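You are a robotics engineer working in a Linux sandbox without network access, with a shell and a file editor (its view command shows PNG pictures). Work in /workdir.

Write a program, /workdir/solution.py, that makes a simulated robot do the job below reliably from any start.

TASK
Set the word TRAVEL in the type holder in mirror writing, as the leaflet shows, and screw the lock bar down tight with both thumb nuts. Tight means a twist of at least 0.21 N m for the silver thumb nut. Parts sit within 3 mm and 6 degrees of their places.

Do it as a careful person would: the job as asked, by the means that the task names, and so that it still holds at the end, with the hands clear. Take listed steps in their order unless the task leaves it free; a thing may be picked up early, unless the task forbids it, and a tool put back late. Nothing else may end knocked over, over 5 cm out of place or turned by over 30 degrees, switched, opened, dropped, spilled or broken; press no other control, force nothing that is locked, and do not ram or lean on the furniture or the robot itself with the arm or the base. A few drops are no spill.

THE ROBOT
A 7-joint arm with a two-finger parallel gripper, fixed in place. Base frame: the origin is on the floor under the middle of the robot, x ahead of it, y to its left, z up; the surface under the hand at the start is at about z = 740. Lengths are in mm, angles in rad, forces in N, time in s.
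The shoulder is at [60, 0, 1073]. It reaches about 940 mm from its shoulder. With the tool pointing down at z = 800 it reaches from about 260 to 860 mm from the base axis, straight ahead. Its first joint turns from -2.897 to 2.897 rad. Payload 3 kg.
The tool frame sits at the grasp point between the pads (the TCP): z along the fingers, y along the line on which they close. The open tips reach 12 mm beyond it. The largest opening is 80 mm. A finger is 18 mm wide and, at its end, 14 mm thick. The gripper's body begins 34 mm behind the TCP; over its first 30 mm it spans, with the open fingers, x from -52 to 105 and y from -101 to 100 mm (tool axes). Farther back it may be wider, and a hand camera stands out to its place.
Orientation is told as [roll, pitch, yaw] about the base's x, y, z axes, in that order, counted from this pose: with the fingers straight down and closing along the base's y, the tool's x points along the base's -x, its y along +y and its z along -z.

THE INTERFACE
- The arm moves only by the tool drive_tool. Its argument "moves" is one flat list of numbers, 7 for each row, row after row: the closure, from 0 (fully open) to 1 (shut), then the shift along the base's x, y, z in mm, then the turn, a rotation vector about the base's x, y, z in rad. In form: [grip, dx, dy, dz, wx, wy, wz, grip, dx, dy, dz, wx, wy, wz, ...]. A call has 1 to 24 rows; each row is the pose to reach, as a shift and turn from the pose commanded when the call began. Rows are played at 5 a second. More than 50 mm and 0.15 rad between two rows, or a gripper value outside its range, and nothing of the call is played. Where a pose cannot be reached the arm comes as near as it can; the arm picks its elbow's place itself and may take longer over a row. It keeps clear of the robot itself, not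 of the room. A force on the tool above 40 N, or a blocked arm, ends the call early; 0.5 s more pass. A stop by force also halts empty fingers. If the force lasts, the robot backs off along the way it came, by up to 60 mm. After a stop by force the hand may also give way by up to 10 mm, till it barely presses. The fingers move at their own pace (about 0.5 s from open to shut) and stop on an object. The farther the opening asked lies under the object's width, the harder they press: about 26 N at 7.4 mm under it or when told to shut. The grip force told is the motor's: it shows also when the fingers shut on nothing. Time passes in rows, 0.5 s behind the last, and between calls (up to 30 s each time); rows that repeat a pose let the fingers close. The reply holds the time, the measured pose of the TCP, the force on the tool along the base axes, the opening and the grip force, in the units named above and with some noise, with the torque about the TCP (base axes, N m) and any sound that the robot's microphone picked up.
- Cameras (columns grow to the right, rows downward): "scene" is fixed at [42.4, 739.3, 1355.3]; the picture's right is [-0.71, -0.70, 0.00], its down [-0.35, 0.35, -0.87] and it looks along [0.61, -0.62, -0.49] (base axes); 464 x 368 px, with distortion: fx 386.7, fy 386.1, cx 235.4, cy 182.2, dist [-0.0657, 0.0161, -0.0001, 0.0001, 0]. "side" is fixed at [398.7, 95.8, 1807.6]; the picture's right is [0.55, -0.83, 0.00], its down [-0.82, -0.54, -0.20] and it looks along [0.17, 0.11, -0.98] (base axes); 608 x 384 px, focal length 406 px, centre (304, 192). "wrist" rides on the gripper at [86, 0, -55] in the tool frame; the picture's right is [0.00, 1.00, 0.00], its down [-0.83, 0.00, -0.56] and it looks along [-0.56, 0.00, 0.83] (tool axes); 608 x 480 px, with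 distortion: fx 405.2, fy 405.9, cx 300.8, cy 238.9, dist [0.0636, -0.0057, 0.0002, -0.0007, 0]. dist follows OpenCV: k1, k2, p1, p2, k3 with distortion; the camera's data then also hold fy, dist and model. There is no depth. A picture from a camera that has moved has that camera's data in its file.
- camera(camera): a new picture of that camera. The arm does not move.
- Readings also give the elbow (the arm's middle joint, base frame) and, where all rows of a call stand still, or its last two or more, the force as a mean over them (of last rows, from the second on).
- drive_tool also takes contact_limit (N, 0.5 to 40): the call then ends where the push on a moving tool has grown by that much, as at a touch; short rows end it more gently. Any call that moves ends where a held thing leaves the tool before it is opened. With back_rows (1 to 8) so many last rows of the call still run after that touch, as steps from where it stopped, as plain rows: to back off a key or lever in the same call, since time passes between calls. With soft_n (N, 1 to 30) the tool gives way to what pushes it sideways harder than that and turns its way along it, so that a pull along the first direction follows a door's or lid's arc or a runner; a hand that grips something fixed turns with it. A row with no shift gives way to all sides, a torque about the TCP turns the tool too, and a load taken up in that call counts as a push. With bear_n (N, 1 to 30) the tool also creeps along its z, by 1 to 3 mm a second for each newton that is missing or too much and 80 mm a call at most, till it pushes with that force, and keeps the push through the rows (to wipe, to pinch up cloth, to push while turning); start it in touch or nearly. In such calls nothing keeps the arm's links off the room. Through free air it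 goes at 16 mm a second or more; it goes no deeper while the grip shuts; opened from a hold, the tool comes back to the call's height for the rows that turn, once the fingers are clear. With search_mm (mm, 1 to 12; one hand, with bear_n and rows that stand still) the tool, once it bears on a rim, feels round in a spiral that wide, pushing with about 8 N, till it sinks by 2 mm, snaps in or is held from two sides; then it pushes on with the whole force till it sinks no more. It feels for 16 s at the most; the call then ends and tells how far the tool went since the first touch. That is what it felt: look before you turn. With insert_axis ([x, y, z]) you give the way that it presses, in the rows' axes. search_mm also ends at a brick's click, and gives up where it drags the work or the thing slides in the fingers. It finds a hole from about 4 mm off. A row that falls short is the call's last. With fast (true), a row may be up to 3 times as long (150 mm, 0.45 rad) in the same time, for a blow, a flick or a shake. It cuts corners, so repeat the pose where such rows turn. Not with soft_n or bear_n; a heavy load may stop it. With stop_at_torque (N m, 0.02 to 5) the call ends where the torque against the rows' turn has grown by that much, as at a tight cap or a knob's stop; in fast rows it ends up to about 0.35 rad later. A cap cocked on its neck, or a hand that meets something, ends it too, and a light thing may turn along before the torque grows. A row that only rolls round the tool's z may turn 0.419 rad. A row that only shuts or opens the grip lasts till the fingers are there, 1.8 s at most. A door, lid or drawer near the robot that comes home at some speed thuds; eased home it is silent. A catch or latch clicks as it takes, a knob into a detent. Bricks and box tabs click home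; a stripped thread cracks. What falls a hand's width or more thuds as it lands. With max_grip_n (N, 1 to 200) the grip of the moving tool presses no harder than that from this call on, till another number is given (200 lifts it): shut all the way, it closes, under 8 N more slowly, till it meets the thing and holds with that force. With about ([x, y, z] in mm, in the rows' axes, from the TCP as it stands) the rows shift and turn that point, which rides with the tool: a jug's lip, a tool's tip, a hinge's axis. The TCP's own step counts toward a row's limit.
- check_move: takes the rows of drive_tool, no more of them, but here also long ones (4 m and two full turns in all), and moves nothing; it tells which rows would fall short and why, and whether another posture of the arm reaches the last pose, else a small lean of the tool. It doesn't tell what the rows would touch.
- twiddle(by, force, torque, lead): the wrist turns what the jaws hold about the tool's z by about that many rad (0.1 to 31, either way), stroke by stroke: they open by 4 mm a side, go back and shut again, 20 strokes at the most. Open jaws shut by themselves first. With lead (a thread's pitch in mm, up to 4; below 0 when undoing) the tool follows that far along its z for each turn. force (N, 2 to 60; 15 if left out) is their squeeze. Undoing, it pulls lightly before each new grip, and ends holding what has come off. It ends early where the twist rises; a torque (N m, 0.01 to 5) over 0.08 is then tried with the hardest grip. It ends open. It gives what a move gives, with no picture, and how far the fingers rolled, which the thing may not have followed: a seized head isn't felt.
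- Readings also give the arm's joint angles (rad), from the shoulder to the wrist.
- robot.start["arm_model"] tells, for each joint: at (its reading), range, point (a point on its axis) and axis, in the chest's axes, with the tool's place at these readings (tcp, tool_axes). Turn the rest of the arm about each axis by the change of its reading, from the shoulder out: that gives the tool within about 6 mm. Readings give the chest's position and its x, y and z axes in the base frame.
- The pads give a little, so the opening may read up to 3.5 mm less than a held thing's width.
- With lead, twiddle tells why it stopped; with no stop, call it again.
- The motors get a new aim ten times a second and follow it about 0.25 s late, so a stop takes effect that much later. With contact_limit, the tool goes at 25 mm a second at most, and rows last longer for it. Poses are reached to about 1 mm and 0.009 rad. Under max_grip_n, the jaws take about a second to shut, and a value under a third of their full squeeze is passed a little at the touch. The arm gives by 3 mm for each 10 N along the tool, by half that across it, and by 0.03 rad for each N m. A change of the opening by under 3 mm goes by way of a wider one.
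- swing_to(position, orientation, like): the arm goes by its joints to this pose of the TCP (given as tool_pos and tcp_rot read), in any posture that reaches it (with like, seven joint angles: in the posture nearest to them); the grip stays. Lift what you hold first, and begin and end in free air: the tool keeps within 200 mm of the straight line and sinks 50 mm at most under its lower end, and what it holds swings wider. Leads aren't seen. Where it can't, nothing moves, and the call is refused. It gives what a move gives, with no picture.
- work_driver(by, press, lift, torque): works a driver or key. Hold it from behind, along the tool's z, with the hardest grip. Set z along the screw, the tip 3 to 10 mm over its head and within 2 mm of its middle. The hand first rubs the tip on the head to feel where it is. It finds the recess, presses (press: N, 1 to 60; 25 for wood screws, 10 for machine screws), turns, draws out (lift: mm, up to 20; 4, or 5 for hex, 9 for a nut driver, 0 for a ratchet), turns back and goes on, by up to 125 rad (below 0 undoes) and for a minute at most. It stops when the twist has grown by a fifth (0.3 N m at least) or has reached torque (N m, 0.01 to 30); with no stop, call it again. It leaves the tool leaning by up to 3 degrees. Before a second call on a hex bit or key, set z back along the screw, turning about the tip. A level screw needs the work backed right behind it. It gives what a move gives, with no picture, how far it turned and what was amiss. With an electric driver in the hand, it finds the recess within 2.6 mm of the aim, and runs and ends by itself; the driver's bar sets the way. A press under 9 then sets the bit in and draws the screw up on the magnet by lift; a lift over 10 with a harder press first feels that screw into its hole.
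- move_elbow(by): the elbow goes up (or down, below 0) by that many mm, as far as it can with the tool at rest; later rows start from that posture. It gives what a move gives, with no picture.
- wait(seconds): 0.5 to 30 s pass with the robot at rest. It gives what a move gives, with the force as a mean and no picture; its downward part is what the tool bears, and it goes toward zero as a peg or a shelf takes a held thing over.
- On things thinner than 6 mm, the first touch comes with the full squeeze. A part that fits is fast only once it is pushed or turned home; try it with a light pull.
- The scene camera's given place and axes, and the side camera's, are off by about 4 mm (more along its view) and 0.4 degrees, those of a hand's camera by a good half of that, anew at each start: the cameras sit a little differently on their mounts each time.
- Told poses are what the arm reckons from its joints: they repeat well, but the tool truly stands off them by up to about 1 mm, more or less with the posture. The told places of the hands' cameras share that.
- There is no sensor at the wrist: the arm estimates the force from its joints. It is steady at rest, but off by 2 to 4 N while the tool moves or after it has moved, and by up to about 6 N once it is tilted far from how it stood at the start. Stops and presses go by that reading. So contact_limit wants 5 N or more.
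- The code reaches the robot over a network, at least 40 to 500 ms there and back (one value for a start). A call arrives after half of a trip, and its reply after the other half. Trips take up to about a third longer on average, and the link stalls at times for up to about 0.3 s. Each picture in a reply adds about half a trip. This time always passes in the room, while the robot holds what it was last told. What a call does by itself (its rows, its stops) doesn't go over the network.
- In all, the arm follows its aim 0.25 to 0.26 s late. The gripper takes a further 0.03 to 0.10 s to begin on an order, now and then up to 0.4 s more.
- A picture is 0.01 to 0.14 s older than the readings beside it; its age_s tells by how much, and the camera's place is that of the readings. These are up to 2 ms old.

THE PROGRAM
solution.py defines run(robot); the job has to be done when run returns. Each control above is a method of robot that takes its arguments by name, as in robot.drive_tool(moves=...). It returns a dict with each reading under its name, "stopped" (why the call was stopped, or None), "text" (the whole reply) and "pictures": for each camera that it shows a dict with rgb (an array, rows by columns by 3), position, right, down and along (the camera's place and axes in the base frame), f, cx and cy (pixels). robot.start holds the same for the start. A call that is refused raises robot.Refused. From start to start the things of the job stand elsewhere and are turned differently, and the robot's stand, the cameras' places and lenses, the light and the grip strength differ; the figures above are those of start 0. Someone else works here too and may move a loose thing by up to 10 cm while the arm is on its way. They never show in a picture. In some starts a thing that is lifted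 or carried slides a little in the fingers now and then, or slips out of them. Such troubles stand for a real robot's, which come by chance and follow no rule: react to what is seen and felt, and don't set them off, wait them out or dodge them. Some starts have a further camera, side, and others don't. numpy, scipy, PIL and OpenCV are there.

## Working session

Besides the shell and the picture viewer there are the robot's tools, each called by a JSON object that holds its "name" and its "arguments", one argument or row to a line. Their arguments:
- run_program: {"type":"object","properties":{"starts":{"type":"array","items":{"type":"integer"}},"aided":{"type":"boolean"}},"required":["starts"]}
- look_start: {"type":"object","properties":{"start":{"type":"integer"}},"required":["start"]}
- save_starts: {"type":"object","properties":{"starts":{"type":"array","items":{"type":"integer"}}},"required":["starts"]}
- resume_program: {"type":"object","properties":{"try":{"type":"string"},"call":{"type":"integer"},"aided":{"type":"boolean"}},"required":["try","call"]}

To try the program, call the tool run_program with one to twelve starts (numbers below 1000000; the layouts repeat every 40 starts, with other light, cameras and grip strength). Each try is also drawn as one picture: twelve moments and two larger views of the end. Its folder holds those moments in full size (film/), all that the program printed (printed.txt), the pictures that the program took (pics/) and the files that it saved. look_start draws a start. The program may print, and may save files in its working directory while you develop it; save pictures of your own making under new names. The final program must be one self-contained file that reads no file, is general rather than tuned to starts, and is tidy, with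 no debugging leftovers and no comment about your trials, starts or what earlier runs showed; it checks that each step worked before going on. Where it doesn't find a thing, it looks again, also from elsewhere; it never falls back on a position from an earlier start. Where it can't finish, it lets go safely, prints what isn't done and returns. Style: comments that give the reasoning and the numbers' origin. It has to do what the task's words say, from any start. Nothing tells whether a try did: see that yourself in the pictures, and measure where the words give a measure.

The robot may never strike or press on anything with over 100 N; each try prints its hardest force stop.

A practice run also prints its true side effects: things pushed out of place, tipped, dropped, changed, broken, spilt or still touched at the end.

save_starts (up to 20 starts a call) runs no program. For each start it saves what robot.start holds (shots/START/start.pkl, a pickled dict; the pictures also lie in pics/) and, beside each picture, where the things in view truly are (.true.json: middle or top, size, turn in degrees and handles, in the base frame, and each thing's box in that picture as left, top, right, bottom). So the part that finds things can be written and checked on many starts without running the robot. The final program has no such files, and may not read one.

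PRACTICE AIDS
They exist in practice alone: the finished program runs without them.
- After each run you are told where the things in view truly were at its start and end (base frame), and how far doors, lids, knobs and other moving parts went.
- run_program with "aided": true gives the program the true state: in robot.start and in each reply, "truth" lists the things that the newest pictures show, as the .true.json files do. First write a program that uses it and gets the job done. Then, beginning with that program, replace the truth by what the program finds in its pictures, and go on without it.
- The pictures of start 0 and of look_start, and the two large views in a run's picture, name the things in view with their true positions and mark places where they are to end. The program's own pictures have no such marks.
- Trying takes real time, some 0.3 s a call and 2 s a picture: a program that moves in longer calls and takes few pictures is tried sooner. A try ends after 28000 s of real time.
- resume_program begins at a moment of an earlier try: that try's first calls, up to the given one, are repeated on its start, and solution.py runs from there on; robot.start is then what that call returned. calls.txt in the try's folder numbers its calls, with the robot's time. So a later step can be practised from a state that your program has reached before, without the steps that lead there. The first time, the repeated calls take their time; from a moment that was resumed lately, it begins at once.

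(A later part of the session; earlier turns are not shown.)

```bash
cd /workdir && cat src/f_bench.py src/g_arm.py
```

```text
# ---------------------------------------------------------------- what stands where

LEGIBLE = 1.4  # pixels per mm on a face from which E and F cannot be mixed up


class Part:
    """A loose thing. A type's name is its letter, or None while that has not been read."""

    def __init__(self, shape, T, name=None):
        self.shape, self.T, self.name = shape, T, name
        self.closeness = 0.0  # pixels per mm in the views that gave the pose
        self.sharpness = 0.0  # the same on the face when the letter was read
        self.place = None  # its pose in the holder's frame, once it has been put there

    @property
    def read(self):
        return self.shape is not TYPE or self.sharpness > LEGIBLE

    def twin_nearest(self, T):
        """Of the poses that a symmetric part may equally be said to have, the one nearest to T."""
        return min((self.T @ twin for twin in self.shape.twins), key=lambda twin: apart(T, twin)[1])

    @property
    def middle(self):
        return apply(self.T, self.shape.middle)

    @property
    def boxes(self):
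        return placed(self.T, self.shape.boxes)


class Bench:
    """The model of the bench, kept in step with the pictures."""

    def __init__(self, board):
        self.board = board
        self.holder = None
        self.leaflet = None
        self.parts = []
        self.doubts = []  # spots where something was seen that no model fits yet

    @property
    def z(self):
        return self.board[2, 3] - BOARD_THICKNESS

    def of(self, shape):
        return [part for part in self.parts if part.shape is shape]

    def floor(self):
        return placed(self.board, [box(2000, 2000, (-200, -BOARD_THICKNESS)), box(*BOARD_HALF, (-200, 0))])

    def sheet(self):
        """The leaflet; while it has not been found, all the room behind the board counts as taken."""
        if self.leaflet is not None:
            return placed(self.leaflet, [box(LEAFLET_HALF + 1, (0, LEAFLET_LENGTH), (-80, 1))])
        behind = self.board @ pose(None, (0, BOARD_HALF[1] + 15, -BOARD_THICKNESS)) @ LEAFLET_LEAN
        return placed(behind, [box(500, (0, LEAFLET_LENGTH), (-80, 0))])

    def things(self, but=None):
        """Boxes of all that stands on bench and board."""
        boxes = placed(self.board, BAR_RESTS)
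        if self.holder is not None:
            boxes += placed(self.holder, HOLDER.boxes)
        return boxes + [b for part in self.parts if part is not but for b in part.boxes]

    def obstacles(self, but=None):
        unknown = [b for spot in self.doubts for b in placed(pose(None, spot), [box(15, 15, 25)])]
        return self.things(but) + self.sheet() + unknown

    def blockers(self, spot, but=None, radius=90):
        """What may hide something near a spot from a camera that looks from above."""
        return [(T, half + 0.3) for T, half in self.things(but) if distance_to([(T, half)], spot) < radius]

    def tops(self, points, but=None):
        """The height of the level surface under each point."""
        tops = np.full(len(points), self.z)
        bars = [b for part in self.of(BAR) if part is not but for b in part.boxes]
        for T, half in self.floor() + placed(self.board, BAR_RESTS) + placed(self.holder, HOLDER.boxes[:2]) + bars:
            over = (abs(local(T, points)[:, :2]) <= half[:2]).all(1)
            tops[over] = np.maximum(tops[over], T[2, 3] + half[2])
        return tops

    def levels(self, spot, radius, but=None):
        """Heights of the level surfaces within a radius of a spot."""
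        tops = self.tops(spot + np.c_[np.r_[polygon(radius, 12), [(0, 0)]], np.zeros(13)], but)
        if (abs(local(self.holder, spot)[:2]) < (3 * POCKET_PITCH, radius)).all():
            tops = np.r_[tops, self.holder[2, 3] + POCKET_FLOOR]
        return np.unique(tops.round(1))

    def in_play(self, view, spot):
        """Whether a spot is on or near the board, and not a drawing on the leaflet."""
        near = (abs(local(self.board, spot)[:2]) < BOARD_HALF + 170).all()
        return near and not hidden(self.sheet(), spot + 25 * unit(view.eye - spot), view.eye)

    def showing(self, part, views, share=0.7):
        """The views that show enough of a part."""
        points, blockers = apply(part.T, part.shape.points[::4]), self.blockers(part.middle, part, 150)
        return [view for view in views if view.scale(part.middle) > 0.9
                and view.shows(points, blockers).mean() > share]

    def brass_map(self, view, but=None):
        """1 on brass that no known type explains, -1 on bare bench, near 0 where one cannot tell."""
        image = 2 * view.brass - 1
        image[(silhouette(view, self.things(but)) | view.glare) & (image < -0.2)] = -0.2
        known = [b for part in self.of(TYPE) if part is not but for b in part.boxes]
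        image[silhouette(view, known + view.fingers + placed(self.board, BAR_RESTS), 1.5)] = 0
        image[[0, -1]] = image[:, [0, -1]] = 0
        return image

    def settle(self, part, T, views, slack, reaches=(6, 4, 2.5, 1.5)):
        """Fit a part from a first guess. If it rests flat, its height is known, which steadies the rest."""
        shape = part.shape
        blockers = self.blockers(apply(T, shape.middle), part, 150 if shape is BAR else 90)
        free, agreement = fit(shape, T, views, blockers, slack, reaches=reaches)
        # A part that is all but level and does not rest on a level surface would have to float.
        options = [(free, agreement - 0.15 * (tilt(free) < 5 * DEG))]
        for start in (T, free):
            if tilt(start) < 12 * DEG:
                levels = self.levels(start[:3, 3], 9, part)
                level = levels[abs(levels - start[2, 3]).argmin()]
                if shape is BAR:
                    level = self.tops(apply(start, shape.skin), part).max()
                if abs(level - start[2, 3]) < (14 if shape is BAR else 6):
                    # Moving along the line of sight keeps the part where it shows in the picture.
                    pixel = views[-1].project(apply(start, shape.middle))
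                    middle = views[-1].on_level(pixel, level + shape.middle[2])[0]
                    flat = pose(turn(heading(start) * Z), middle - shape.middle)
                    flat, agreement = fit(shape, flat, views, blockers, LEVEL, reaches=reaches)
                    options.append((flat, agreement + 0.06))
        return max(options, key=lambda option: option[1])

    def plausible(self, part, T):
        """Whether the part would stand clear of the bench and of the other loose parts."""
        others = [b for other in self.parts if other is not part and other.shape is not BAR for b in other.boxes]
        points = apply(T, part.shape.skin)
        return (distance_to(self.floor(), points).min() > -3.5
                and (distance_to(others, points) < -2.5).mean() < 0.03)

    def refit(self, part, views, guesses=None):
        """Fit a part anew and tell whether the views bear it out."""
        results = []
        maps = [self.brass_map(view, part) for view in views] if part.shape is TYPE else None
        # One view tells height and tilt poorly, so a known part keeps them.
        slack = LEVEL if guesses is None and len(views) == 1 else np.array([3, 3, 3, 0.1, 0.1, 0.3])

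        def consider(guess):
            T, score = self.settle(part, guess, views, slack)
            letter, sharpness = None, 0.0
            if part.shape is TYPE:
                letter, turned, sharpness = read_letter(T, views, self.blockers(T[:3, 3], part))
                if letter:
                    T, score = self.settle(part, turned, views, slack, (3, 2, 1.5))
                cover, most = brass_cover(T[None], views, maps)
                score += 0.25 * bool(letter) + 0.8 * min(float(cover[0] / most[0]) - 0.6, 0.1)
            elif part.shape is NUT:
                score -= 0.5 * (not self.shows_hole(T, views))
            else:
                score -= 0.5 * (not self.shows_red(T, views, part))
            results.append((score - (not self.plausible(part, T)), T, letter, sharpness))

        def best():
            return max(results, key=lambda result: result[0])

        for guess in [part.T] if guesses is None else guesses:
            consider(guess)
            if best()[0] > 1.05:
                break
        # Nearly symmetric twins of the best pose lie beyond the reach of the fit.
        if part.shape is TYPE and not (best()[2] or part.name):
            for twin in (turn(np.pi * X), turn(90 * DEG * Z)):
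                consider(about_middle(TYPE, best()[1], twin))
        elif part.shape is NUT:
            consider(best()[1] @ pose(turn(15 * DEG * Z)))
        score, T, letter, sharpness = best()
        if score < 0.55:
            return False
        closeness = max(view.scale(T[:3, 3]) for view in views)
        if letter and sharpness > min(part.sharpness, LEGIBLE):
            part.name, part.sharpness, part.T = letter, sharpness, T
        if closeness > min(part.closeness, 1.8):
            part.closeness, part.T = closeness, T
        return True

    @staticmethod
    def shows_hole(T, views):
        for view, end in itertools.product(views, (0, NUT_HEIGHT)):
            mouth = apply(T, end * Z)
            if unit(view.eye - mouth) @ T[:3, 2] * (1 if end else -1) > 0.3 and view.shows(mouth):
                metal = view.project(apply(T, np.c_[polygon(5.5, 16), np.full(16, end)]))
                if (sample(view.grey, view.project(mouth)) < 0.85 * np.percentile(sample(view.grey, metal), 20)
                        and abs(np.median(sample(view.redness, metal))) < 0.25):
                    return True
        return False

    def shows_red(self, T, views, part):
        points = apply(T, grid(range(-110, 111, 10), (-13, 13), BAR_THICKNESS)).reshape(-1, 3)
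        seen = np.concatenate([sample(view.redness, view.project(points))[view.shows(points, self.things(part))]
                               for view in views])
        return len(seen) > 5 and (seen > 0.4).mean() > 0.8

    def update(self, views):
        """Drop the parts that are no longer where they were, and add those that are new in the views."""
        for part in [part for part in self.parts if part.place is None]:
            showing = self.showing(part, views, 0.45 if part.shape is BAR else 0.7)
            if showing and not self.refit(part, sorted(showing, key=lambda view: view.scale(part.middle))[-3:]):
                self.parts.remove(part)
                self.doubts.append(part.middle)
        self.doubts = [spot for spot in self.doubts
                       if not any(view.shows(spot, self.things(), 40) for view in views)]
        if not self.of(BAR):
            self.add_bar(views)
        self.add_types(views)
        self.add_nuts(views)
        self.doubts = [spot for spot in self.doubts
                       if all(norm(spot - part.middle) > 22 for part in self.parts)]

    def move_holder(self, T):
        """The holder stands loose on the board, and what has been put in place goes along with it."""
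        self.holder = T
        for part in self.parts:
            if part.place is not None:
                part.T = T @ part.place

    def nearest_views(self, views, spot):
        clear = [view for view in views if view.shows(spot + 10 * Z, self.blockers(spot), 15 * view.scale(spot))]
        return sorted(clear, key=lambda view: view.scale(spot))[-3:]

    def add_types(self, views):
        tried = []
        while len(tried) < 24:
            blobs = []
            for view in views:
                fresh = cv2.morphologyEx((self.brass_map(view) > 0.3).astype(np.uint8), cv2.MORPH_OPEN, np.ones((5, 5)))
                _, _, stats, centres = cv2.connectedComponentsWithStats(fresh)
                for pixel, area in zip(centres[1:], stats[1:, cv2.CC_STAT_AREA]):
                    spot = self.first_hit(view, pixel, 14)
                    # The least that a whole type shows is about 250 square mm.
                    if (area / view.scale(spot) ** 2 > 120 and self.in_play(view, spot)
                            and view.shows(spot, margin=15 * view.scale(spot))
                            and all(norm(spot - other) > 6 for other in tried)):
                        blobs.append((view.scale(spot), spot, view))
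            if not blobs:
                return
            _, spot, view = max(blobs, key=lambda blob: blob[0])
            tried.append(spot)
            near = self.nearest_views(views, spot) or [view]
            part = Part(TYPE, pose(None, spot))
            guesses = guess_type(near, [self.brass_map(view) for view in near], spot, self.levels(spot, 20))
            if self.refit(part, near, guesses):
                self.parts.append(part)
            elif all(norm(spot - other) > 20 for other in self.doubts):
                self.doubts.append(spot)

    def first_hit(self, view, pixel, height):
        """Where the ray through a pixel first comes within a height of what lies below it."""
        for level in self.z + np.array([BOARD_THICKNESS + HOLDER_TOP, BOARD_THICKNESS, 0]):
            spot = view.on_level(pixel, level + height)[0]
            if self.levels(spot, 1).max() > level - 2:
                break
        return spot

    def add_nuts(self, views):
        holes = [(view, pixel, self.first_hit(view, pixel, NUT_HEIGHT))
                 for view in views for pixel in nut_holes(view, self.board[2, 3] + NUT_HEIGHT)]
        for view, pixel, spot in sorted(holes, key=lambda hole: -hole[0].scale(hole[2])):
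            taken = [b for part in self.parts if part.shape is not BAR for b in placed(part.T, part.shape.boxes, 3)]
            if not self.in_play(view, spot) or not view.shows(spot, taken, 12 * view.scale(spot)):
                continue
            near = [other for other in self.nearest_views(views, spot) if other is not view][-2:] + [view]
            rough = [fit(NUT, T, near, self.blockers(spot), np.array([1, 1, 1, 0.05, 0.05, 0.3]), reaches=(4, 2))
                     for T in guess_nut(view, pixel, self.levels(spot, 18))]
            part = Part(NUT, pose(None, spot), "nut")
            if self.refit(part, near, [T for T, _ in sorted(rough, key=lambda r: -r[1])[:4]]):
                self.parts.append(part)
            elif all(norm(spot - other) > 20 for other in self.doubts):
                self.doubts.append(spot)

    def add_bar(self, views):
        """Look for a red frame of the bar's size on its rests, on the board and on the holder."""
        step = 2.0
        xs, ys = np.arange(-450, 450, step), np.arange(-300, 200, step)
        guesses = []
        for view, height in itertools.product(views, (12, 0, HOLDER_TOP, STUD_TOP)):
            points = apply(self.board, grid(xs, ys, height + BAR_THICKNESS))
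            red = sample(view.redness, view.project(points)) > 0.45
            red[red] = view.shows(points[red], self.sheet())
            for contour in cv2.findContours(red.astype(np.uint8), cv2.RETR_EXTERNAL, cv2.CHAIN_APPROX_SIMPLE)[0]:
                (column, row), size, angle = cv2.minAreaRect(contour)
                misfit = abs(max(size) * step - 230) + abs(min(size) * step - 36) / 2
                if misfit < 20:
                    axes = turn((angle + 90 * (size[0] < size[1])) * DEG * Z)
                    guesses.append((misfit, self.board @ pose(axes, (xs[0] + column * step, ys[0] + row * step, height))))
        guesses = [T for _, T in sorted(guesses, key=lambda guess: guess[0])[:6]]
        if guesses:
            part = Part(BAR, guesses[0], "bar")
            near = self.showing(part, views, 0.4)[-4:]
            if near and self.refit(part, near, [fit(BAR, T, near, (), LEVEL, reaches=(12, 8))[0] for T in guesses]):
                self.parts.append(part)


# ---------------------------------------------------------------- the arm

# Link lengths, from the joints' axes in the arm's model.
UPPER_ARM, FOREARM, FOREARM_KINK, WRIST_BACK, WRIST_ASIDE = 326.6, 392.8, 0.21, 207.0, 88.0
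WIDE_OPEN = 80.0


class Arm:
    """Moves the tool and keeps its last readings."""

    def __init__(self, robot):
        self.robot = robot
        model = robot.start["arm_model"]
        self.shoulder = np.add(robot.start["chest position"], model["point"][0])
        self.roll_range = np.array(model["range"][6])
        self.note(robot.start)
        self.closure = float(np.clip(1 - self.opening / WIDE_OPEN, 0, 1))

    def note(self, reply):
        self.T = pose(Rotation.from_euler("xyz", reply["tcp_rot"]).as_matrix() @ DOWN, reply["tool_pos"])
        self.opening = reply["gripper_width"]
        return reply

    def outward(self, position, z):
        """The way from the shoulder to the wrist's end, split into its parts along and across the tool."""
        way = position - WRIST_BACK * z - self.shoulder
        along = (way * z).sum(-1)
        return along, way - along[..., None] * z

    def posture(self, poses):
        """The span from shoulder to wrist and the last two joints' angles, with the elbow up."""
        x, y, z, position = np.moveaxis(poses[..., :3, :], -1, 0)
        along, out = self.outward(position, z)
        across = norm(out) - WRIST_ASIDE
        span = np.hypot(along, across)
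        corner = np.arccos(np.clip((FOREARM ** 2 + span ** 2 - UPPER_ARM ** 2) / (2 * FOREARM * span), -1, 1))
        roll = wrapped(np.arctan2((out * y).sum(-1), -(out * x).sum(-1)), self.roll_range.mean())
        return span, np.arctan2(across, along) - corner - FOREARM_KINK, roll

    def strain(self, poses):
        """A cost that grows toward the arm's limits and with the tool's lean; infinite beyond them."""
        span, bend, roll = self.posture(poses)
        spare = np.ptp(self.roll_range) / 2 - abs(roll - self.roll_range.mean())
        lean = np.arccos(np.clip(-poses[..., 2, 2], -1, 1))
        cost = (6 * ramp(span, 685, 715) ** 2 + 2 * ramp(-bend, -0.35, -0.1) + 2 * ramp(-spare, -0.45, -0.2)
                + (lean / (45 * DEG)) ** 2)
        return np.where((span > 280) & (span < 715) & (bend > 0.1) & (spare > 0.2) & (lean < 68 * DEG), cost, np.inf)

    def line(self, A, B, step=35.0):
        """Rows from A to B. The roll goes the way round that the last joint's range allows."""
        first, last = self.posture(np.array([A, B]))[2]
        distance, angle = apart(A, B)
        count = int(max(distance / step, max(angle, abs(last - first) + distance / 600) / 0.1)) + 1
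        poses = []
        for share in np.arange(1, count + 1) / count:
            z, position = (A + share * (B - A))[:3, 2:].T
            z, roll = unit(z), first + share * (last - first)
            out = unit(self.outward(position, z)[1])
            x = -np.cos(roll) * out - np.sin(roll) * np.cross(z, out)
            poses.append(pose(np.c_[x, np.cross(z, x), z], position))
        return poses

    def drive(self, poses, **options):
        """Play poses as rows. Gives the reason if the robot stopped early."""
        start = self.T
        for k in range(0, len(poses), 24):
            rows = [np.r_[self.closure, T[:3, 3] - start[:3, 3], turn_vector(T[:3, :3] @ start[:3, :3].T)]
                    for T in poses[k:k + 24]]
            stopped = self.note(self.robot.drive_tool(moves=np.ravel(rows).tolist(), **options))["stopped"]
            if stopped:
                return stopped
            start = poses[k + len(rows) - 1]
        return None

    def move(self, T, step=35.0, **options):
        return self.drive(self.line(self.T, T, step), **options)

    def ease(self, T, step=10.0, gain=0.5, **options):
        """Go to a pose's height and part of the way across: the joints' friction makes small corrections overshoot."""
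        aim = nudged(self.T, gain * offset(self.T, T))
        aim[2, 3] = T[2, 3]
        return self.move(aim, step, **options)

    def open_to(self, opening):
        self.closure = float(np.clip(1 - opening / WIDE_OPEN, 0, 1))
        self.drive([self.T] * 2)

    def rest(self):
        return self.note(self.robot.wait(seconds=0.5))
```

```bash
cd /workdir && cat src/h_plan.py src/i_scout.py
```

```text
# ---------------------------------------------------------------- planning

JAW_GAP = 2.0  # the least room between an open pad and the part


class Grasps:
    """Ways to hold a shape: the tool's poses in its frame, widths, costs, and which can put it in place."""

    def __init__(self, rows):
        self.poses, self.widths, self.costs, self.final = map(np.array, zip(*rows))
        frames, self.halves = map(np.array, zip(*[stacked(hand(width + 2 * JAW_GAP)) for width in self.widths]))
        self.frames = self.poses[:, None] @ frames


def from_above(yaw, pitch, aside, height, roll=0):
    """A grasp that closes along y after a yaw, leans by a pitch, and sits aside toward its lean."""
    return (pose(turn(yaw * DEG * Z)) @
            pose(turn(pitch * DEG * Y) @ turn(roll * DEG * X) @ DOWN, (np.copysign(aside, pitch), 0, height)))


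def type_grasps():
    rows = []
    for yaw, pitch in itertools.product(range(0, 360, 90), np.arange(-180, 180, 7.5)):
        # In the holder the neighbours leave room for the fingers only in front and behind.
        if abs(pitch) < 100:
            rows += [(from_above(yaw, pitch, aside, height), 17.3 if yaw % 180 else 15.7, cost,
                      yaw % 180 == 0 and abs(pitch) < 25 and height < 35)
                     for aside, height, cost in ((0, 31.5, 0), (4, 31.5, 0.8), (7.5, 31.5, 1.5), (0, 37, 1.5), (5, 37, 3))]
        if abs(pitch) > 55:
            rows += [(from_above(yaw, pitch, aside, 9), 19.5, 1 + aside / 7, False) for aside in (0, 7)]
    # For a type that is hemmed in: from face to foot, or askew across the stem's corners.
    ends = [pose(turn(way * 90 * DEG * X), (0, 0, TYPE_HEIGHT / 2)) for way in (-1, 1)]
    rows += [(end @ from_above(0, pitch, 0, 0) @ pose(None, (0, 0, -6)), TYPE_HEIGHT, 4, False)
             for end in ends for pitch in range(0, 360, 15)]
    rows += [(from_above(yaw, pitch, 0, 33), 15.7 * abs(np.cos(yaw * DEG)) + 17.3 * abs(np.sin(yaw * DEG)), 8, False)
             for yaw in np.arange(0, 360, 22.5) if yaw % 90 for pitch in range(-30, 31, 15)]
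    return Grasps(rows)


def nut_grasps():
    return Grasps([(from_above(yaw, pitch, aside, 9 + rise * np.sign(90 - abs(pitch))), 27.0, cost,
                    abs(pitch) < 1 and cost == 0)
                   for yaw in range(0, 360, 30) for pitch in np.arange(-180, 180, 7.5)
                   for aside, rise, cost in ((0, 5.5, 0), (0, 9, 1.5), (6, 8, 3))])


def bar_grasps():
    """The fingertips stay near the bar's underside, since the holder is wider than the bar."""
    return Grasps([(pose(None, (along, 0, 0)) @ from_above(yaw, pitch, 0, 10.5 + abs(pitch) / 8, roll), 34.0,
                    (along / 25) ** 2 + (roll / 3) ** 2 + abs(pitch) / 10, True)
                   for yaw in (0, 180) for pitch in range(-20, 21, 10) for roll in range(-6, 7, 3)
                   for along in range(-45, 46, 15)])


GRASPS = {TYPE: type_grasps(), NUT: nut_grasps(), BAR: bar_grasps()}


class Planner:
    """Chooses grasps, spots to regrip on, viewpoints and routes, all clear of the modelled things."""

    def __init__(self, arm, bench):
        self.arm, self.bench = arm, bench
        self.failures = []  # tool poses at which a grip went wrong

    def grasp_costs(self, part, T):
        grasps = GRASPS[part.shape]
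        tools = T @ grasps.poses
        costs = self.arm.strain(tools)
        able = np.isfinite(costs)
        around = placed(inverse(T), self.bench.floor() + self.bench.obstacles(part))
        gaps = clearances(grasps.frames[able], grasps.halves[able], around, 8.0)
        costs[able] += np.where(gaps > 0.5, (2.5 / np.maximum(gaps, 0.5)) ** 2, np.inf)
        for failed in self.failures:
            costs += 3 * ((norm(tools[:, :3, 3] - failed[:3, 3]) < 15)
                          & (abs(tools - failed)[:, :3, :3].max((1, 2)) < 0.2))
        return costs

    def free_spots(self, part):
        """A few level spots on the board or just before it, as far from other things as may be."""
        board, obstacles = self.bench.board, self.bench.obstacles(part)
        xs = np.arange(-300, 301, 20)
        spots = apply(board, np.r_[grid(xs, np.arange(-110, 51, 20), 0),
                                   grid(xs, (-180, -200), -BOARD_THICKNESS)].reshape(-1, 3))
        # The hand can lean farthest at about 570 mm from the shoulder.
        merit = (np.minimum(distance_to(obstacles, spots + 10 * Z), 110)
                 - 0.25 * abs(norm((spots - self.arm.shoulder)[:, :2]) - 570) - 0.02 * norm(spots - part.middle))
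        chosen = []
        for _ in range(3):
            chosen.append(spots[merit.argmax()])
            merit[norm(spots - chosen[-1]) < 90] = -np.inf
        return chosen

    def rests(self, part):
        """Poses in which the part could be set down."""
        sides = [np.eye(3), turn(np.pi * X)] + [turn(90 * DEG * axis) for axis in (X, -X, Y, -Y)]
        poses = []
        for spot, side, yaw in itertools.product(self.free_spots(part), sides[:1 if part.shape is BAR else 6],
                                                 range(0, 360, 30)):
            axes = turn(yaw * DEG * Z) @ side
            lowest = ((part.shape.skin - part.shape.middle) @ axes[2]).min()
            poses.append(pose(axes, spot - axes @ part.shape.middle - lowest * Z))
        return np.array(poses)[room(poses, part.shape.boxes, self.bench.obstacles(part)) > 10]

    def next_move(self, part, goals):
        """The grasp to take now, where to put the part with it, and whether that is one of the goals.

        It is the first step of the cheapest chain of grasps and rests; None if there is no chain.
        """
        grasps, regrip = GRASPS[part.shape], 3.0
        here = self.grasp_costs(part, part.T) + grasps.costs
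        at_goals = np.array([self.grasp_costs(part, shifted(T, 4 * Z)) for T in goals])
        at_goals[:, ~grasps.final] = np.inf
        # A type whose letter has not been read has no goal yet; it is stood up to be read.
        direct = here + at_goals if part.name else np.full_like(at_goals, np.inf)
        totals, places = direct, list(goals)
        if direct.min() > here.min() + regrip + 1:
            rests = self.rests(part)
            table = np.reshape([self.grasp_costs(part, T) for T in rests], (-1, len(here)))
            onward = at_goals.min(0)
            for _ in range(4):
                putting = table + (table + grasps.costs + onward).min(1, keepdims=True) + regrip
                onward = np.r_[at_goals, putting].min(0)
            totals, places = np.r_[direct, here + putting], places + list(rests)
        place, k = np.unravel_index(totals.argmin(), totals.shape)
        return (k, places[place], place < len(goals)) if np.isfinite(totals.min()) else None

    def rest_for(self, part, hold):
        """Where a part that is already in the fingers is most easily set down."""
        rests = self.rests(part)
        tools = rests @ inverse(hold)
        costs = self.arm.strain(tools) + abs(self.arm.posture(tools)[2] - self.arm.posture(self.arm.T)[2])
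        raised = [shifted(T, 3 * Z) for T in tools]
        costs[room(raised, hand(self.arm.opening + 8), self.bench.floor() + self.bench.obstacles()) < 1] = np.inf
        if not np.isfinite(costs).any():
            raise Trouble(f"there is no spot to set {part.name} down")
        return rests[costs.argmin()]

    def opening(self, T, width, but):
        """The widest opening round a part that does not bring the fingers close to something else."""
        obstacles = self.bench.floor() + self.bench.obstacles(but)
        openings = width + 2 * np.array([7, 5, 3.5, JAW_GAP])
        gaps = np.array([room(T, hand(opening), obstacles, 3.0)[0] for opening in openings])
        return openings[np.argmax(gaps > gaps[-1] - 0.1)]

    def viewpoint(self, mount, spot, distance, sight, part=None):
        """A tool pose from which the camera sees a spot, looking as nearly along sight as it can."""
        poses, costs = [], []
        for yaw, pitch, roll in itertools.product(range(0, 360, 15), range(-30, 31, 10), (-15, 0, 15)):
            axes = from_above(yaw, pitch, 0, 0, roll)[:3, :3]
            for farther in (1, 1.25, 1.6):
                poses.append(pose(axes, spot - axes @ apply(mount, farther * distance * Z)))
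                costs.append(8 * norm(axes @ mount[:3, 2] - sight) + 6 * farther + abs(roll) / 30)
        poses = np.array(poses)
        costs = costs + self.arm.strain(poses)
        costs[room(poses, hand(WIDE_OPEN), self.bench.floor() + self.bench.obstacles()) < 12] = np.inf
        best = np.argsort(costs)[:150]
        if part is not None:
            points, blockers = apply(part.T, part.shape.skin), self.bench.things(part) + self.bench.sheet()
            costs[best] += [15 * hidden(blockers, points, apply(T, mount[:3, 3])).mean() for T in poses[best]]
        if not np.isfinite(costs[best].min()):
            raise Trouble("the camera cannot be brought to look there")
        return poses[best[costs[best].argmin()]]

    def route(self, goal, boxes):
        """Rows to a goal: up, across and down, higher or nearer to the robot where that is needed."""
        start, board = self.arm.T, self.bench.board
        obstacles = self.bench.floor() + self.bench.obstacles()
        wanted = min(10.0, room([start, goal], boxes, obstacles).min() - 0.5)
        corners = skin(boxes, np.inf)
        # On the way across, all of the hand passes over the tallest parts, wherever they have been moved.
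        across = norm((goal - start)[:2, 3]) > 15 or apart(start, goal)[1] > 10 * DEG
        rises = [max(0.0, board[2, 3] + STUD_TOP + 12 - apply(T, corners)[:, 2].min()) * across for T in (start, goal)]
        for lift, pull in sorted(itertools.product((0, 25, 60, 120, 200), (0, 40, 90, 160)), key=sum):
            first, last = (shifted(T, (rise + lift) * Z) for T, rise in zip((start, goal), rises))
            inward = [shifted(T, pull * unit((self.arm.shoulder - T[:3, 3]) * (1, 1, 0))) for T in (first, last)]
            stations = [start, first, *inward, last, goal]
            rows = [T for A, B in zip(stations, stations[1:]) if not np.allclose(A, B) for T in self.arm.line(A, B)]
            rows = np.array(rows + [goal])
            span, bend, _ = self.arm.posture(np.r_[[start], rows])
            if (span.max() < max(712, span[0] + 1, span[-1] + 1) and bend.min() > min(0.05, bend[0] - 0.02)
                    and room(rows, boxes, obstacles).min() >= wanted):
                return list(rows)
        raise Trouble("there is no clear way for the hand")


# ---------------------------------------------------------------- looking round

def sight(bearing, slant=34 * DEG):
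    """A line of sight by its compass bearing and its slant from the vertical."""
    return turn(bearing * Z) @ (np.sin(slant), 0, -np.cos(slant))


class Scout:
    """Takes the hand camera about and keeps the model of the bench up to date."""

    def __init__(self, robot):
        self.robot, self.arm = robot, Arm(robot)
        self.mount = inverse(self.arm.T) @ told_pose(robot.start["pictures"]["wrist"])
        self.correction = np.eye(4)
        self.bench = self.planner = None
        self.held = self.hold = None  # the part in the fingers, and its pose in the tool's frame

    def picture(self):
        self.arm.rest()  # the arm creeps on a little after a move
        picture = self.robot.camera(camera="wrist")["pictures"]["wrist"]
        return View(picture, self.correction, placed(self.arm.T, fingers(self.arm.opening), 0.7))

    def travel(self, T):
        load = placed(self.hold, self.held.shape.boxes) if self.held else []
        stopped = self.arm.drive(self.planner.route(T, hand(self.arm.opening) + load))
        distance, angle = apart(self.arm.T, T)
        if stopped or distance > 5 or angle > 3 * DEG:
            raise Trouble(f"the hand did not get there ({stopped or 'out of reach'})")

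    def bearing(self, spot):
        return np.arctan2(*(spot - self.arm.shoulder)[1::-1])

    def look(self, spot, distance, direction=None, part=None):
        direction = sight(self.bearing(spot)) if direction is None else direction
        self.travel(self.planner.viewpoint(self.mount, spot, distance, direction, part))
        if self.arm.closure > 0:
            self.arm.open_to(WIDE_OPEN)
        return self.picture()

    def find_bench(self):
        """Find the board from afar, then the holder, and calibrate the hand camera on the holder."""
        level = BENCH_Z + BOARD_THICKNESS
        views = [View(picture) for picture in self.robot.start["pictures"].values()]
        board, start = find_board(views, level), self.arm.T
        for bearing in (0, -35, 35, 70, -70):
            if board is None:
                # The hand stays at its starting height, well above anything on the bench.
                axes = turn(bearing * DEG * Z)
                self.arm.move(pose(axes @ DOWN, np.r_[(self.arm.shoulder + 400 * axes[:, 0])[:2], start[2, 3]]))
                views += [self.picture(), View(self.robot.camera(camera="scene")["pictures"]["scene"])]
                board = find_board(views, level)
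        if board is None:
            raise Trouble("the green board was not found")
        self.bench = Bench(board)
        self.planner = Planner(self.arm, self.bench)

        for x in (0, -120, 120, -220, 220):
            near = board @ pose(None, (x, -30, 0))
            overview = self.look(apply(near, HOLDER_TOP * Z), 290)
            holder = find_holder(overview, near, 110)
            if holder is not None:
                break
        else:
            raise Trouble("the type holder was not found")
        self.bench.holder = holder
        views, holders = [overview], [holder]
        for bearing, slant in ((-80, 34), (0, 8), (0, 40), (90, 34), (45, 20), (-45, 20), (130, 34)):
            if len(views) < 5:
                direction = sight(heading(holder) + (90 + bearing) * DEG, slant * DEG)
                view = self.look(apply(holder, HOLDER_TOP * Z), 185, direction)
                seen = find_holder(view, holder, 20)
                if seen is not None:
                    views, holders = views + [view], holders + [seen]
        self.correction, self.bench.holder = calibrate(views, holders)
        board[2, 3] = self.bench.holder[2, 3]

    def survey(self, rows=(-135, 60), columns=(-285, -95, 95, 285), askew=0.0):
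        """Go over the board and the bench round it; each picture covers about 350 by 280 mm."""
        bench = self.bench
        spots = [apply(bench.board, (x, y, 10)) for k, y in enumerate(rows) for x in columns[::(-1) ** k]]
        views = [self.look(spot, 265, sight(self.bearing(spot) + askew)) for spot in spots]
        if bench.leaflet is None:
            board = find_board(views, bench.board[2, 3])
            bench.board = bench.board if board is None else board
            bench.leaflet = find_leaflet(views, bench.board)
        bench.update(views)

    def inspect(self, spot, part=None, askew=0.0):
        """Two close looks from different sides, which also give the pose of a part that is not level."""
        bearing, slant = self.bearing(spot) + askew, 34 * DEG
        if part is not None and part.shape is TYPE and 65 * DEG < tilt(part.T) < 135 * DEG:
            bearing, slant = np.arctan2(part.T[1, 2], part.T[0, 2]), 55 * DEG
        self.bench.update([self.look(spot, 165, sight(bearing + side * DEG, lean), part)
                           for side, lean in ((-50, 34 * DEG), (20, slant))])

    def locate(self, name):
        """The part of that name. Unread types and odd spots are looked at first, then the whole bench again."""
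        bench = self.bench
        sweeps = [{}, dict(rows=(-260, -90, 80), columns=(-420, -210, 0, 210, 420), askew=0.6), dict(askew=-0.9), None]
        for askew, sweep in zip((0, 0.7, -0.7, 1.5), sweeps):
            visited = []
            while True:
                named = [part for part in bench.parts if part.name == name and part.place is None]
                if named:
                    return max(named, key=lambda part: part.sharpness)
                unsure = sorted([part for part in bench.of(TYPE) if not part.read and name in WORD],
                                key=lambda part: part.sharpness)
                leads = [(part.middle, part) for part in unsure if not part.name]
                leads += [(spot, None) for spot in bench.doubts] + [(part.middle, part) for part in unsure]
                leads = [lead for lead in leads if all(norm(lead[0] - spot) > 15 for spot in visited)]
                if not leads or len(visited) > 15:
                    break
                visited.append(leads[0][0])
                self.inspect(*leads[0], askew)
            if sweep is not None:
                self.survey(**sweep)
        raise Missing(f"{name} was not found")
```

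```bash
cd /workdir && cat src/j_job.py src/t_dev.py src/t_x1.py build.sh lg.sh pv.py; cat lib.py
```

```text
# ---------------------------------------------------------------- the job

# Starting points for finding a part that has slid in the fingers, the smallest slides first.
SLIDES = sorted(itertools.product((0, -4, 4, -8, 8), (0, 3, 6, 9), np.array([0, -10, 10, -22, 22]) * DEG),
                key=lambda slide: norm(np.multiply(slide, (1, 1, 25))))


class Job(Scout):
    # ------------------------------------------------------------ gripping and carrying

    def pick(self, part, k):
        """Grip a part and lift it. Gives False if a last look shows that the plan no longer fits."""
        arm, bench, grasps = self.arm, self.bench, GRASPS[part.shape]
        planned, name, width = part.T, part.name, grasps.widths[k]
        self.travel(shifted(planned @ grasps.poses[k], 50 * Z))
        bench.update([self.picture()])
        if part not in bench.parts or part.name != name:
            return False
        part.T = part.twin_nearest(planned)
        distance, angle = apart(planned, part.T)
        if distance > 5 or angle > 8 * DEG or not np.isfinite(self.planner.grasp_costs(part, part.T)[k]):
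            return False

        target = part.T @ grasps.poses[k]
        arm.open_to(self.planner.opening(target, width, part))
        arm.move(shifted(target, 30 * Z), 10)
        stopped = arm.ease(shifted(target, 10 * Z), contact_limit=7) or arm.ease(target, 3, contact_limit=7)
        if not stopped:
            arm.open_to(0)
        if stopped or not width - 6 < arm.opening < width + 3:
            self.planner.failures.append(target)
            raise Trouble(f"the grip on {name} failed")
        bench.parts.remove(part)
        self.held, self.hold = part, inverse(arm.T) @ part.T
        if arm.move(shifted(arm.T, 25 * Z), 8):
            raise Trouble(f"{name} does not come free")
        return True

    def check_hold(self):
        """Measure how the part sits in the fingers; it may have slid or dropped out."""
        arm, part = self.arm, self.held
        view = self.picture()
        if arm.opening < 3:
            raise Trouble(f"{part.name} slipped out of the fingers")
        shape, expected, axes = part.shape, arm.T @ self.hold, arm.T[:3, :3]
        blockers = self.bench.blockers(expected[:3, 3])
        # The pads let a part slide along x and z and pitch; the pair of them may stand 2 mm to one side.
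        loose, tight = np.array([3, 3, 3, 0.005, 0.1, 0.005]), np.array([0.25, 3, 0.25, 0.005, 0.004, 0.005])
        view.fingers = placed(arm.T, fingers(arm.opening + 5))
        fits = []
        for x, z, pitch in SLIDES:
            guess = nudged(arm.T, np.array([x, 0, z, 0, pitch, 0])) @ self.hold
            fits.append(fit(shape, guess, [view], blockers, loose, axes=axes, reaches=(9, 6, 4, 2.5, 1.5)))
            if len(fits) in (1, 15) and max(agreement for _, agreement in fits) > (0.8 if len(fits) == 1 else 0.65):
                break
        T, first = max(fits, key=lambda f: f[1])
        moved = drift(shape, expected, T, axes)
        slid = norm(moved[[0, 2]]) > 1.5 or abs(moved[4]) > 3 * DEG
        view.fingers = placed(arm.T @ pose(None, local(arm.T, apply(T, shape.middle)) * Y), fingers(arm.opening + 1.5))
        T, agreement = fit(shape, T, [view], blockers, loose if slid else tight, T if slid else expected, axes, (3, 2, 1.5))
        log("hold", drift(shape, expected, T, axes), round(agreement, 2), "first", moved, round(first, 2), len(fits), "opening", arm.opening)
        self.hold = inverse(arm.T) @ T
        view.fingers = placed(np.eye(4), view.fingers + placed(T, shape.boxes), 1.0)
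        return view

    def release(self, gap=4.0):
        arm, part = self.arm, self.held
        part.T = arm.T @ self.hold
        arm.open_to(arm.opening + 2 * gap)
        self.bench.parts.append(part)
        self.held = None
        arm.move(shifted(arm.T, 50 * Z), 10)

    def set_down(self, rest):
        arm = self.arm
        self.travel(shifted(rest @ inverse(self.hold), 30 * Z))
        self.bench.update([self.check_hold()])
        target = rest @ inverse(self.hold)
        arm.move(shifted(target, 5 * Z), 10)
        arm.move(shifted(target, -0.5 * Z), 1, contact_limit=5)
        self.release()

    def seat(self, place, entry):
        """Lower the held part to a place in the holder's frame; it meets its guides at the height entry."""
        arm, bench, part = self.arm, self.bench, self.held
        self.travel(bench.holder @ shifted(place, (STUD_TOP + 10 - place[2, 3]) * Z) @ inverse(self.hold))
        view = self.check_hold()
        others = [b for other in bench.parts for b in placed(other.T, other.shape.boxes, 0.7)]
        holder, agreement = fit(HOLDER, bench.holder, [view], others, np.array([2, 2, 0.3, 0.0005, 0.0005, 0.02]))
        log("holder", offset(bench.holder, holder), agreement)
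        bench.move_holder(holder)

        def at(height):
            return holder @ shifted(place, height * Z) @ inverse(self.hold)

        arm.move(at(STUD_TOP + 6 - place[2, 3]), 10)
        arm.ease(at(entry + 6), contact_limit=6)
        arm.ease(at(entry + 2), 2, contact_limit=6)
        log(" off", offset(at(entry + 2), arm.T))
        if part.shape is NUT:
            stopped = arm.ease(at(entry - 8), 0.5, contact_limit=5)
            log(" down", offset(at(entry), arm.T))
            self.picture()
            for _ in range(10):
                reply = arm.note(self.robot.twiddle(by=31, torque=0.3, lead=1.0))
                log(" tw", offset(at(0), arm.T))
                self.picture()
                if offset(at(0), arm.T)[2] > -1:
                    break
            arm.closure = 1 - arm.opening / 80
            self.release(1)
        else:
            stopped = arm.ease(at(-2), 1.2, contact_limit=5)
            log(" down", offset(at(0), arm.T))
            if arm.T[2, 3] - at(0)[2, 3] > 4:
                self.picture()
                arm.drive([arm.T] * 5, bear_n=8, search_mm=3, insert_axis=[0, 0, -1])
                log(" search", offset(at(0), arm.T))
            self.release()
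        bench.update([self.picture()])
        log("placed", offset(holder @ place, part.T), part in bench.parts)
        part.place = place
        if part not in bench.parts:
            bench.parts.append(part)

    def recover(self):
        """Get the hand clear and empty after a step that went wrong, and see what lies below it."""
        arm = self.arm
        if self.held and arm.opening < 3:
            self.held = None
        if not self.held:
            arm.open_to(arm.opening + 6)
        below = np.r_[arm.T[:2, 3], self.bench.board[2, 3]]
        arm.move(shifted(arm.T, max(0.0, below[2] + 100 - arm.T[2, 3]) * Z), 10)
        if self.held:
            self.set_down(self.planner.rest_for(self.held, self.hold))
        self.bench.update([self.look(below, 240, sight(self.bearing(below) + side * DEG)) for side in (-40, 20)])

    def advance(self, name, place, entry):
        """Take a part one step nearer to its place. Gives True once it is there."""
        bench = self.bench
        part = self.locate(name)
        if part.shape is not BAR and (tilt(part.T) > 3 * DEG and part.closeness < 2 or not part.read):
            self.inspect(part.middle, part)
            if part not in bench.parts or part.name != name:
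                return False
        goals = [bench.holder @ place @ twin for twin in part.shape.twins]
        move = self.planner.next_move(part, goals)
        if move is None:
            raise Trouble(f"there is no way to grip {name}")
        k, goal, final = move
        if not self.pick(part, k):
            return False
        if final:
            self.seat(inverse(bench.holder) @ goal, entry)
        else:
            self.set_down(goal)
        return final

    def bring(self, name, place, entry):
        upset = False
        for _ in range(12):
            try:
                if upset:
                    self.recover()
                upset = False
                if self.advance(name, place, entry):
                    return
            except Missing:
                raise
            except Trouble:
                upset = True
        raise Trouble(f"{name} could not be put in its place")

    def work(self):
        self.find_bench()
        self.survey()
        for k, letter in enumerate(WORD):
            self.bring(letter, pose(None, ((2.5 - k) * POCKET_PITCH, 0, POCKET_FLOOR)), HOLDER_TOP - POCKET_FLOOR)
        self.bring("bar", pose(None, HOLDER_TOP * Z), STUD_TOP - HOLDER_TOP)
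        for x in (STUD_X, -STUD_X):
            self.bring("nut", pose(None, (x, 0, HOLDER_TOP + BAR_THICKNESS)), STUD_TOP - HOLDER_TOP - BAR_THICKNESS)


def run(robot):
    Job(robot).work()


import pickle, time, traceback, zlib
np.set_printoptions(precision=3, suppress=True, linewidth=200)
_L = {}
def log(*a):
    print(*a, file=_L['f'], flush=True)
def _desc(p): return f"{p.name}@{p.middle.round(1)} t{tilt(p.T)/DEG:.0f} y{heading(p.T)/DEG:.0f} s{p.sharpness:.1f}"
class _Robot:
    def __init__(s, r): s._r = r; s.start = r.start; s.Refused = r.Refused; s.n = 0
    def __getattr__(s, name):
        def call(**kw):
            s.n += 1
            d = getattr(s._r, name)(**kw)
            k = {a: b for a, b in kw.items() if a != 'moves'}
            if name == 'twiddle' or 'bear_n' in kw or d['stopped']:
                log(f'  #{s.n}', name, k, '|', d['stopped'], '|', ' ; '.join(l for l in d['text'].split('\n') if not l.startswith(('chest', 'elbow', 'joint', 'tcp_rot', 'stopped'))))
            if 'joint angles' in d: print(s.n, name, k, d['time'], d['tool_pos'], d['tcp_rot'], d['ft_force'], d['torque'], d['gripper_width'], d['grasp_force'], d['joint angles'], d['elbow'], file=_L['c'], flush=True)
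            if name == 'camera': _L['pic'] = d
            return d
        return call
def _wrap(cls, name, after=None, before=None):
    f = getattr(cls, name)
    def g(self, *a, **k):
        if before: before(self, *a, **k)
        t = time.process_time()
        try: r = f(self, *a, **k)
        except Trouble as e:
            if not getattr(e, 'logged', 0): log('TROUBLE in', name, e); e.logged = 1
            raise
        if after: after(self, r, time.process_time() - t, *a, **k)
        return r
    setattr(cls, name, g)
def _pic(self, v, t):
    v.n = _L['n']; _L['n'] += 1
    p = dict(_L['pic']['pictures']['wrist']); p['rgb'] = cv2.imencode('.png', np.asarray(p['rgb']))[1]
    b = self.bench
    st = b and dict(board=b.board, holder=b.holder, leaflet=b.leaflet, doubts=b.doubts, parts=[([TYPE, NUT, BAR].index(q.shape), {k: x for k, x in vars(q).items() if k not in ('shape', 'views')}) for q in b.parts])
    pickle.dump(dict(pic=p, T=self.arm.T, opening=self.arm.opening, corr=self.correction, truth=_L['pic'].get('truth'), bench=st, held=self.held and ([TYPE, NUT, BAR].index(self.held.shape), self.held.name, self.hold)), _L['v']); _L['v'].flush()
    log(f' pic {v.n} #{self.robot.n}')
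_wrap(Scout, 'picture', _pic)
def _upd0(self, *a, **k): _L['was'] = {id(p): (p, _desc(p)) for p in self.parts}
def _upd(self, r, t, views, *a, **k):
    was = _L['was']
    log(f' update {[v.n for v in views]} {t:.1f}s', [('' if id(p) in was else '+') + _desc(p) for p in self.parts if was.get(id(p), (0, 0))[1] != _desc(p)], ['-' + d for p, d in was.values() if p not in self.parts], 'doubts', [d.round() for d in self.doubts])
_wrap(Bench, 'update', _upd, _upd0)
def _nm(self, r, t, part, *a):
    if r is None: log('plan NONE', _desc(part)); return
    G = GRASPS[part.shape].poses[r[0]]; T = part.T @ G
    log(f'plan {t:.1f}s', _desc(part), 'k', r[0], 'final' if r[2] else f'REST {r[1][:3, 3].round()} t{tilt(r[1])/DEG:.0f}', 'at', G[:3, 3], 'lean %.0f->%.0f' % (180 - tilt(T) / DEG, 180 - tilt(r[1] @ G) / DEG), 'cost %.1f' % self.grasp_costs(part, part.T)[r[0]], np.array(self.arm.posture(T)))
_wrap(Planner, 'next_move', _nm)
for _n in ('survey', 'inspect'): _wrap(Scout, _n, None, lambda self, *a, _n=_n, **k: log(_n))
for _n in ('travel', 'look', 'locate'): _wrap(Scout, _n)
_wrap(Scout, 'find_bench', lambda self, r, t: log('corr', offset(np.eye(4), self.correction), 'holder', self.bench.holder[:3, 3], heading(self.bench.holder) / DEG))
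for _n, _f in list(vars(Job).items()):
    if callable(_f) and not _n.startswith('_') and not isinstance(_f, staticmethod): _wrap(Job, _n)
_run = run
def run(robot):
    _L.update(f=open('log.txt', 'w'), c=open('moves.txt', 'w'), v=open('views.pkl', 'wb'), n=0)
    try: _run(_Robot(robot))
    except Exception:
        log(traceback.format_exc()); print(traceback.format_exc()[-400:])
    log('END cpu', time.process_time())

def _run(robot):
    arm=Arm(robot)
    base=arm.T@pose(turn(-30*DEG*Z)); base[:2,3]=614.8,-80.7
    def at(a,dz=0): 
        T=base@pose(turn(a*DEG*Z)); T[2,3]=801.5; return T
    def tr(tag):
        ds=[arm.rest() for _ in range(3)]; d=ds[-1]
        log(tag,round(d['tcp_rot'][2]/DEG,1),[x['torque'][2] for x in ds],d['mean force'],d['gripper_width'],d['grasp_force'],[(t['centre'],t['yaw']) for t in robot.camera(camera='wrist')['truth'] if 'nut' in t['name'] and t['centre'][2]>770 or 'holder' in t['name']])
    for k in range(3):
        arm.move(at(-37)); tr('back'); arm.open_to(0); tr('shut')
        for j in range(9):
            d=arm.note(robot.drive_tool(moves=[1,0,0,0,0,0,-4*DEG,1,0,0,0,0,0,-8*DEG]))
            if 'sound' in d['text']: log(d['text'])
            tr(f"turn {d['torque'][2]}")
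        arm.open_to(33); tr('open')
#!/bin/bash
cd /workdir
cat src/[a-m]_*.py > solution.py
for x in "$@"; do cat src/t_$x.py >> solution.py; done
python3 -c "import solution" && wc -l solution.py
#!/bin/bash
# compact log
f=$(ls -d /workdir/runs/*$1 | tail -1)/log.txt
grep -v '^ pic' $f | sed -e 's/the force on the tool changed by as much as was asked; the commanded pose now lies on the row.s line, as far along as the tool got/TOUCH/' -e 's/; the commanded pose is now the measured one//' -e 's/array//g' -e 's/  */ /g' | cut -c1-${2:-330}
from lib import *
R=recs(sys.argv[1]); ids=[int(a) for a in sys.argv[2:]]
mont([cv2.imdecode(R[i]['pic']['rgb'],1)[::-1,::-1,::-1] for i in ids],'v/a.png',min(3,len(ids)) if len(ids)!=4 else 2,0.8)
import glob
for f in sorted(glob.glob('src/[a-m]_*.py')): exec(compile(open(f).read(),f,'exec'))
from ds import *
import time,json,sys
np.set_printoptions(precision=2,suppress=True,linewidth=170)
def truepose(t): return pose(turn(Z*t['yaw']*DEG),[*t['centre'][:2],t['foot_top_z'][0]])
def mk(v,corr=np.eye(4)):
    d=v[2]; T=pose(Rotation.from_euler('xyz',d['tcp_rot']).as_matrix()@DOWN,d['tool_pos'])
    w=View(v[1],corr,fingers=placed(T,fingers(d['gripper_width']),1.5)); w.tool=T; w.truth=v[3]; w.tag=v[0]; return w
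def draw(view,shape,T,bl=(),s=2,im=None):
    m=match_edges(shape,T,view,bl,1.5)
    if im is None: im=cv2.resize(np.clip(view.rgb*1.3,0,255).astype('u1')[...,::-1],None,fx=s,fy=s,interpolation=cv2.INTER_CUBIC)
    for p,w,e in zip(view.project(apply(T,m[0])),m[3],misses(m,T,view)):
        cv2.circle(im,tuple(int(x) for x in (p+.5)*s*16-8),14,(0,255,0) if w>.5 and abs(e)<1 else (255,0,255),-1,cv2.LINE_AA,4)
    return im
def compare(bench,truth):
    out=[];used=set()
    for t in truth:
        sh=TYPE if 'letter' in t['name'] else NUT if 'nut' in t['name'] else BAR if 'lock bar' in t['name'] else None
        if sh is None: continue
        nm=t['name'][13].upper() if sh is TYPE else t['name'][-3:]
        c=[p for p in bench.of(sh) if norm(p.middle-t['centre'])<15]
        if not c: out.append(f'MISSING {nm}({t["tilt"]})'); continue
        p=min(c,key=lambda p:norm(p.middle-t['centre'])); used.add(p); e=norm(p.middle-t['centre']); dt=tilt(p.T)/DEG-t['tilt']
        per={TYPE:360,NUT:30,BAR:180}[sh]; dy=(heading(p.T)/DEG-t['yaw']+per/2)%per-per/2 if t['tilt']<3 and p.name else 0
        if e>2.2 or abs(dt)>4 or abs(dy)>4 or p.name!=nm: out.append(f'{nm}({t["tilt"]})->{p.name} e{e:.1f} t{dt:.0f} y{dy:.0f}')
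    out+=[f'EXTRA {p.name} {p.middle.round()}' for p in bench.parts if p not in used]
    return out+[f'doubt {d.round()}' for d in bench.doubts]
def log(*a): print(*a)
SH=[TYPE,NUT,BAR]
def recs(run):
    f=open(glob.glob(f'runs/*{run}/views.pkl')[-1] if not run.startswith('runs') else run+'/views.pkl','rb'); out=[]
    while True:
        try: out.append(pickle.load(f))
        except EOFError: return out
def vw(r):
    p=dict(r['pic']); p['rgb']=cv2.imdecode(p['rgb'],1); v=View(p,r['corr'],placed(r['T'],fingers(r['opening']),.7)); v.tool=r['T']; v.truth=r['truth']; return v
def bn(r):
    s=r['bench']; b=Bench(s['board'].copy()); b.holder=s['holder']; b.leaflet=s['leaflet']; b.doubts=list(s['doubts'])
    for k,d in s['parts']:
        p=Part(SH[k],d['T']); vars(p).update(d); b.parts.append(p)
    return b
def around(v,im,c,r,s=2):
    uv=(v.project(np.array(c,float))+.5)*s; return cv2.getRectSubPix(im,(2*r,2*r),(float(round(uv[0]))+.5,float(round(uv[1]))+.5))[::-1,::-1]
```

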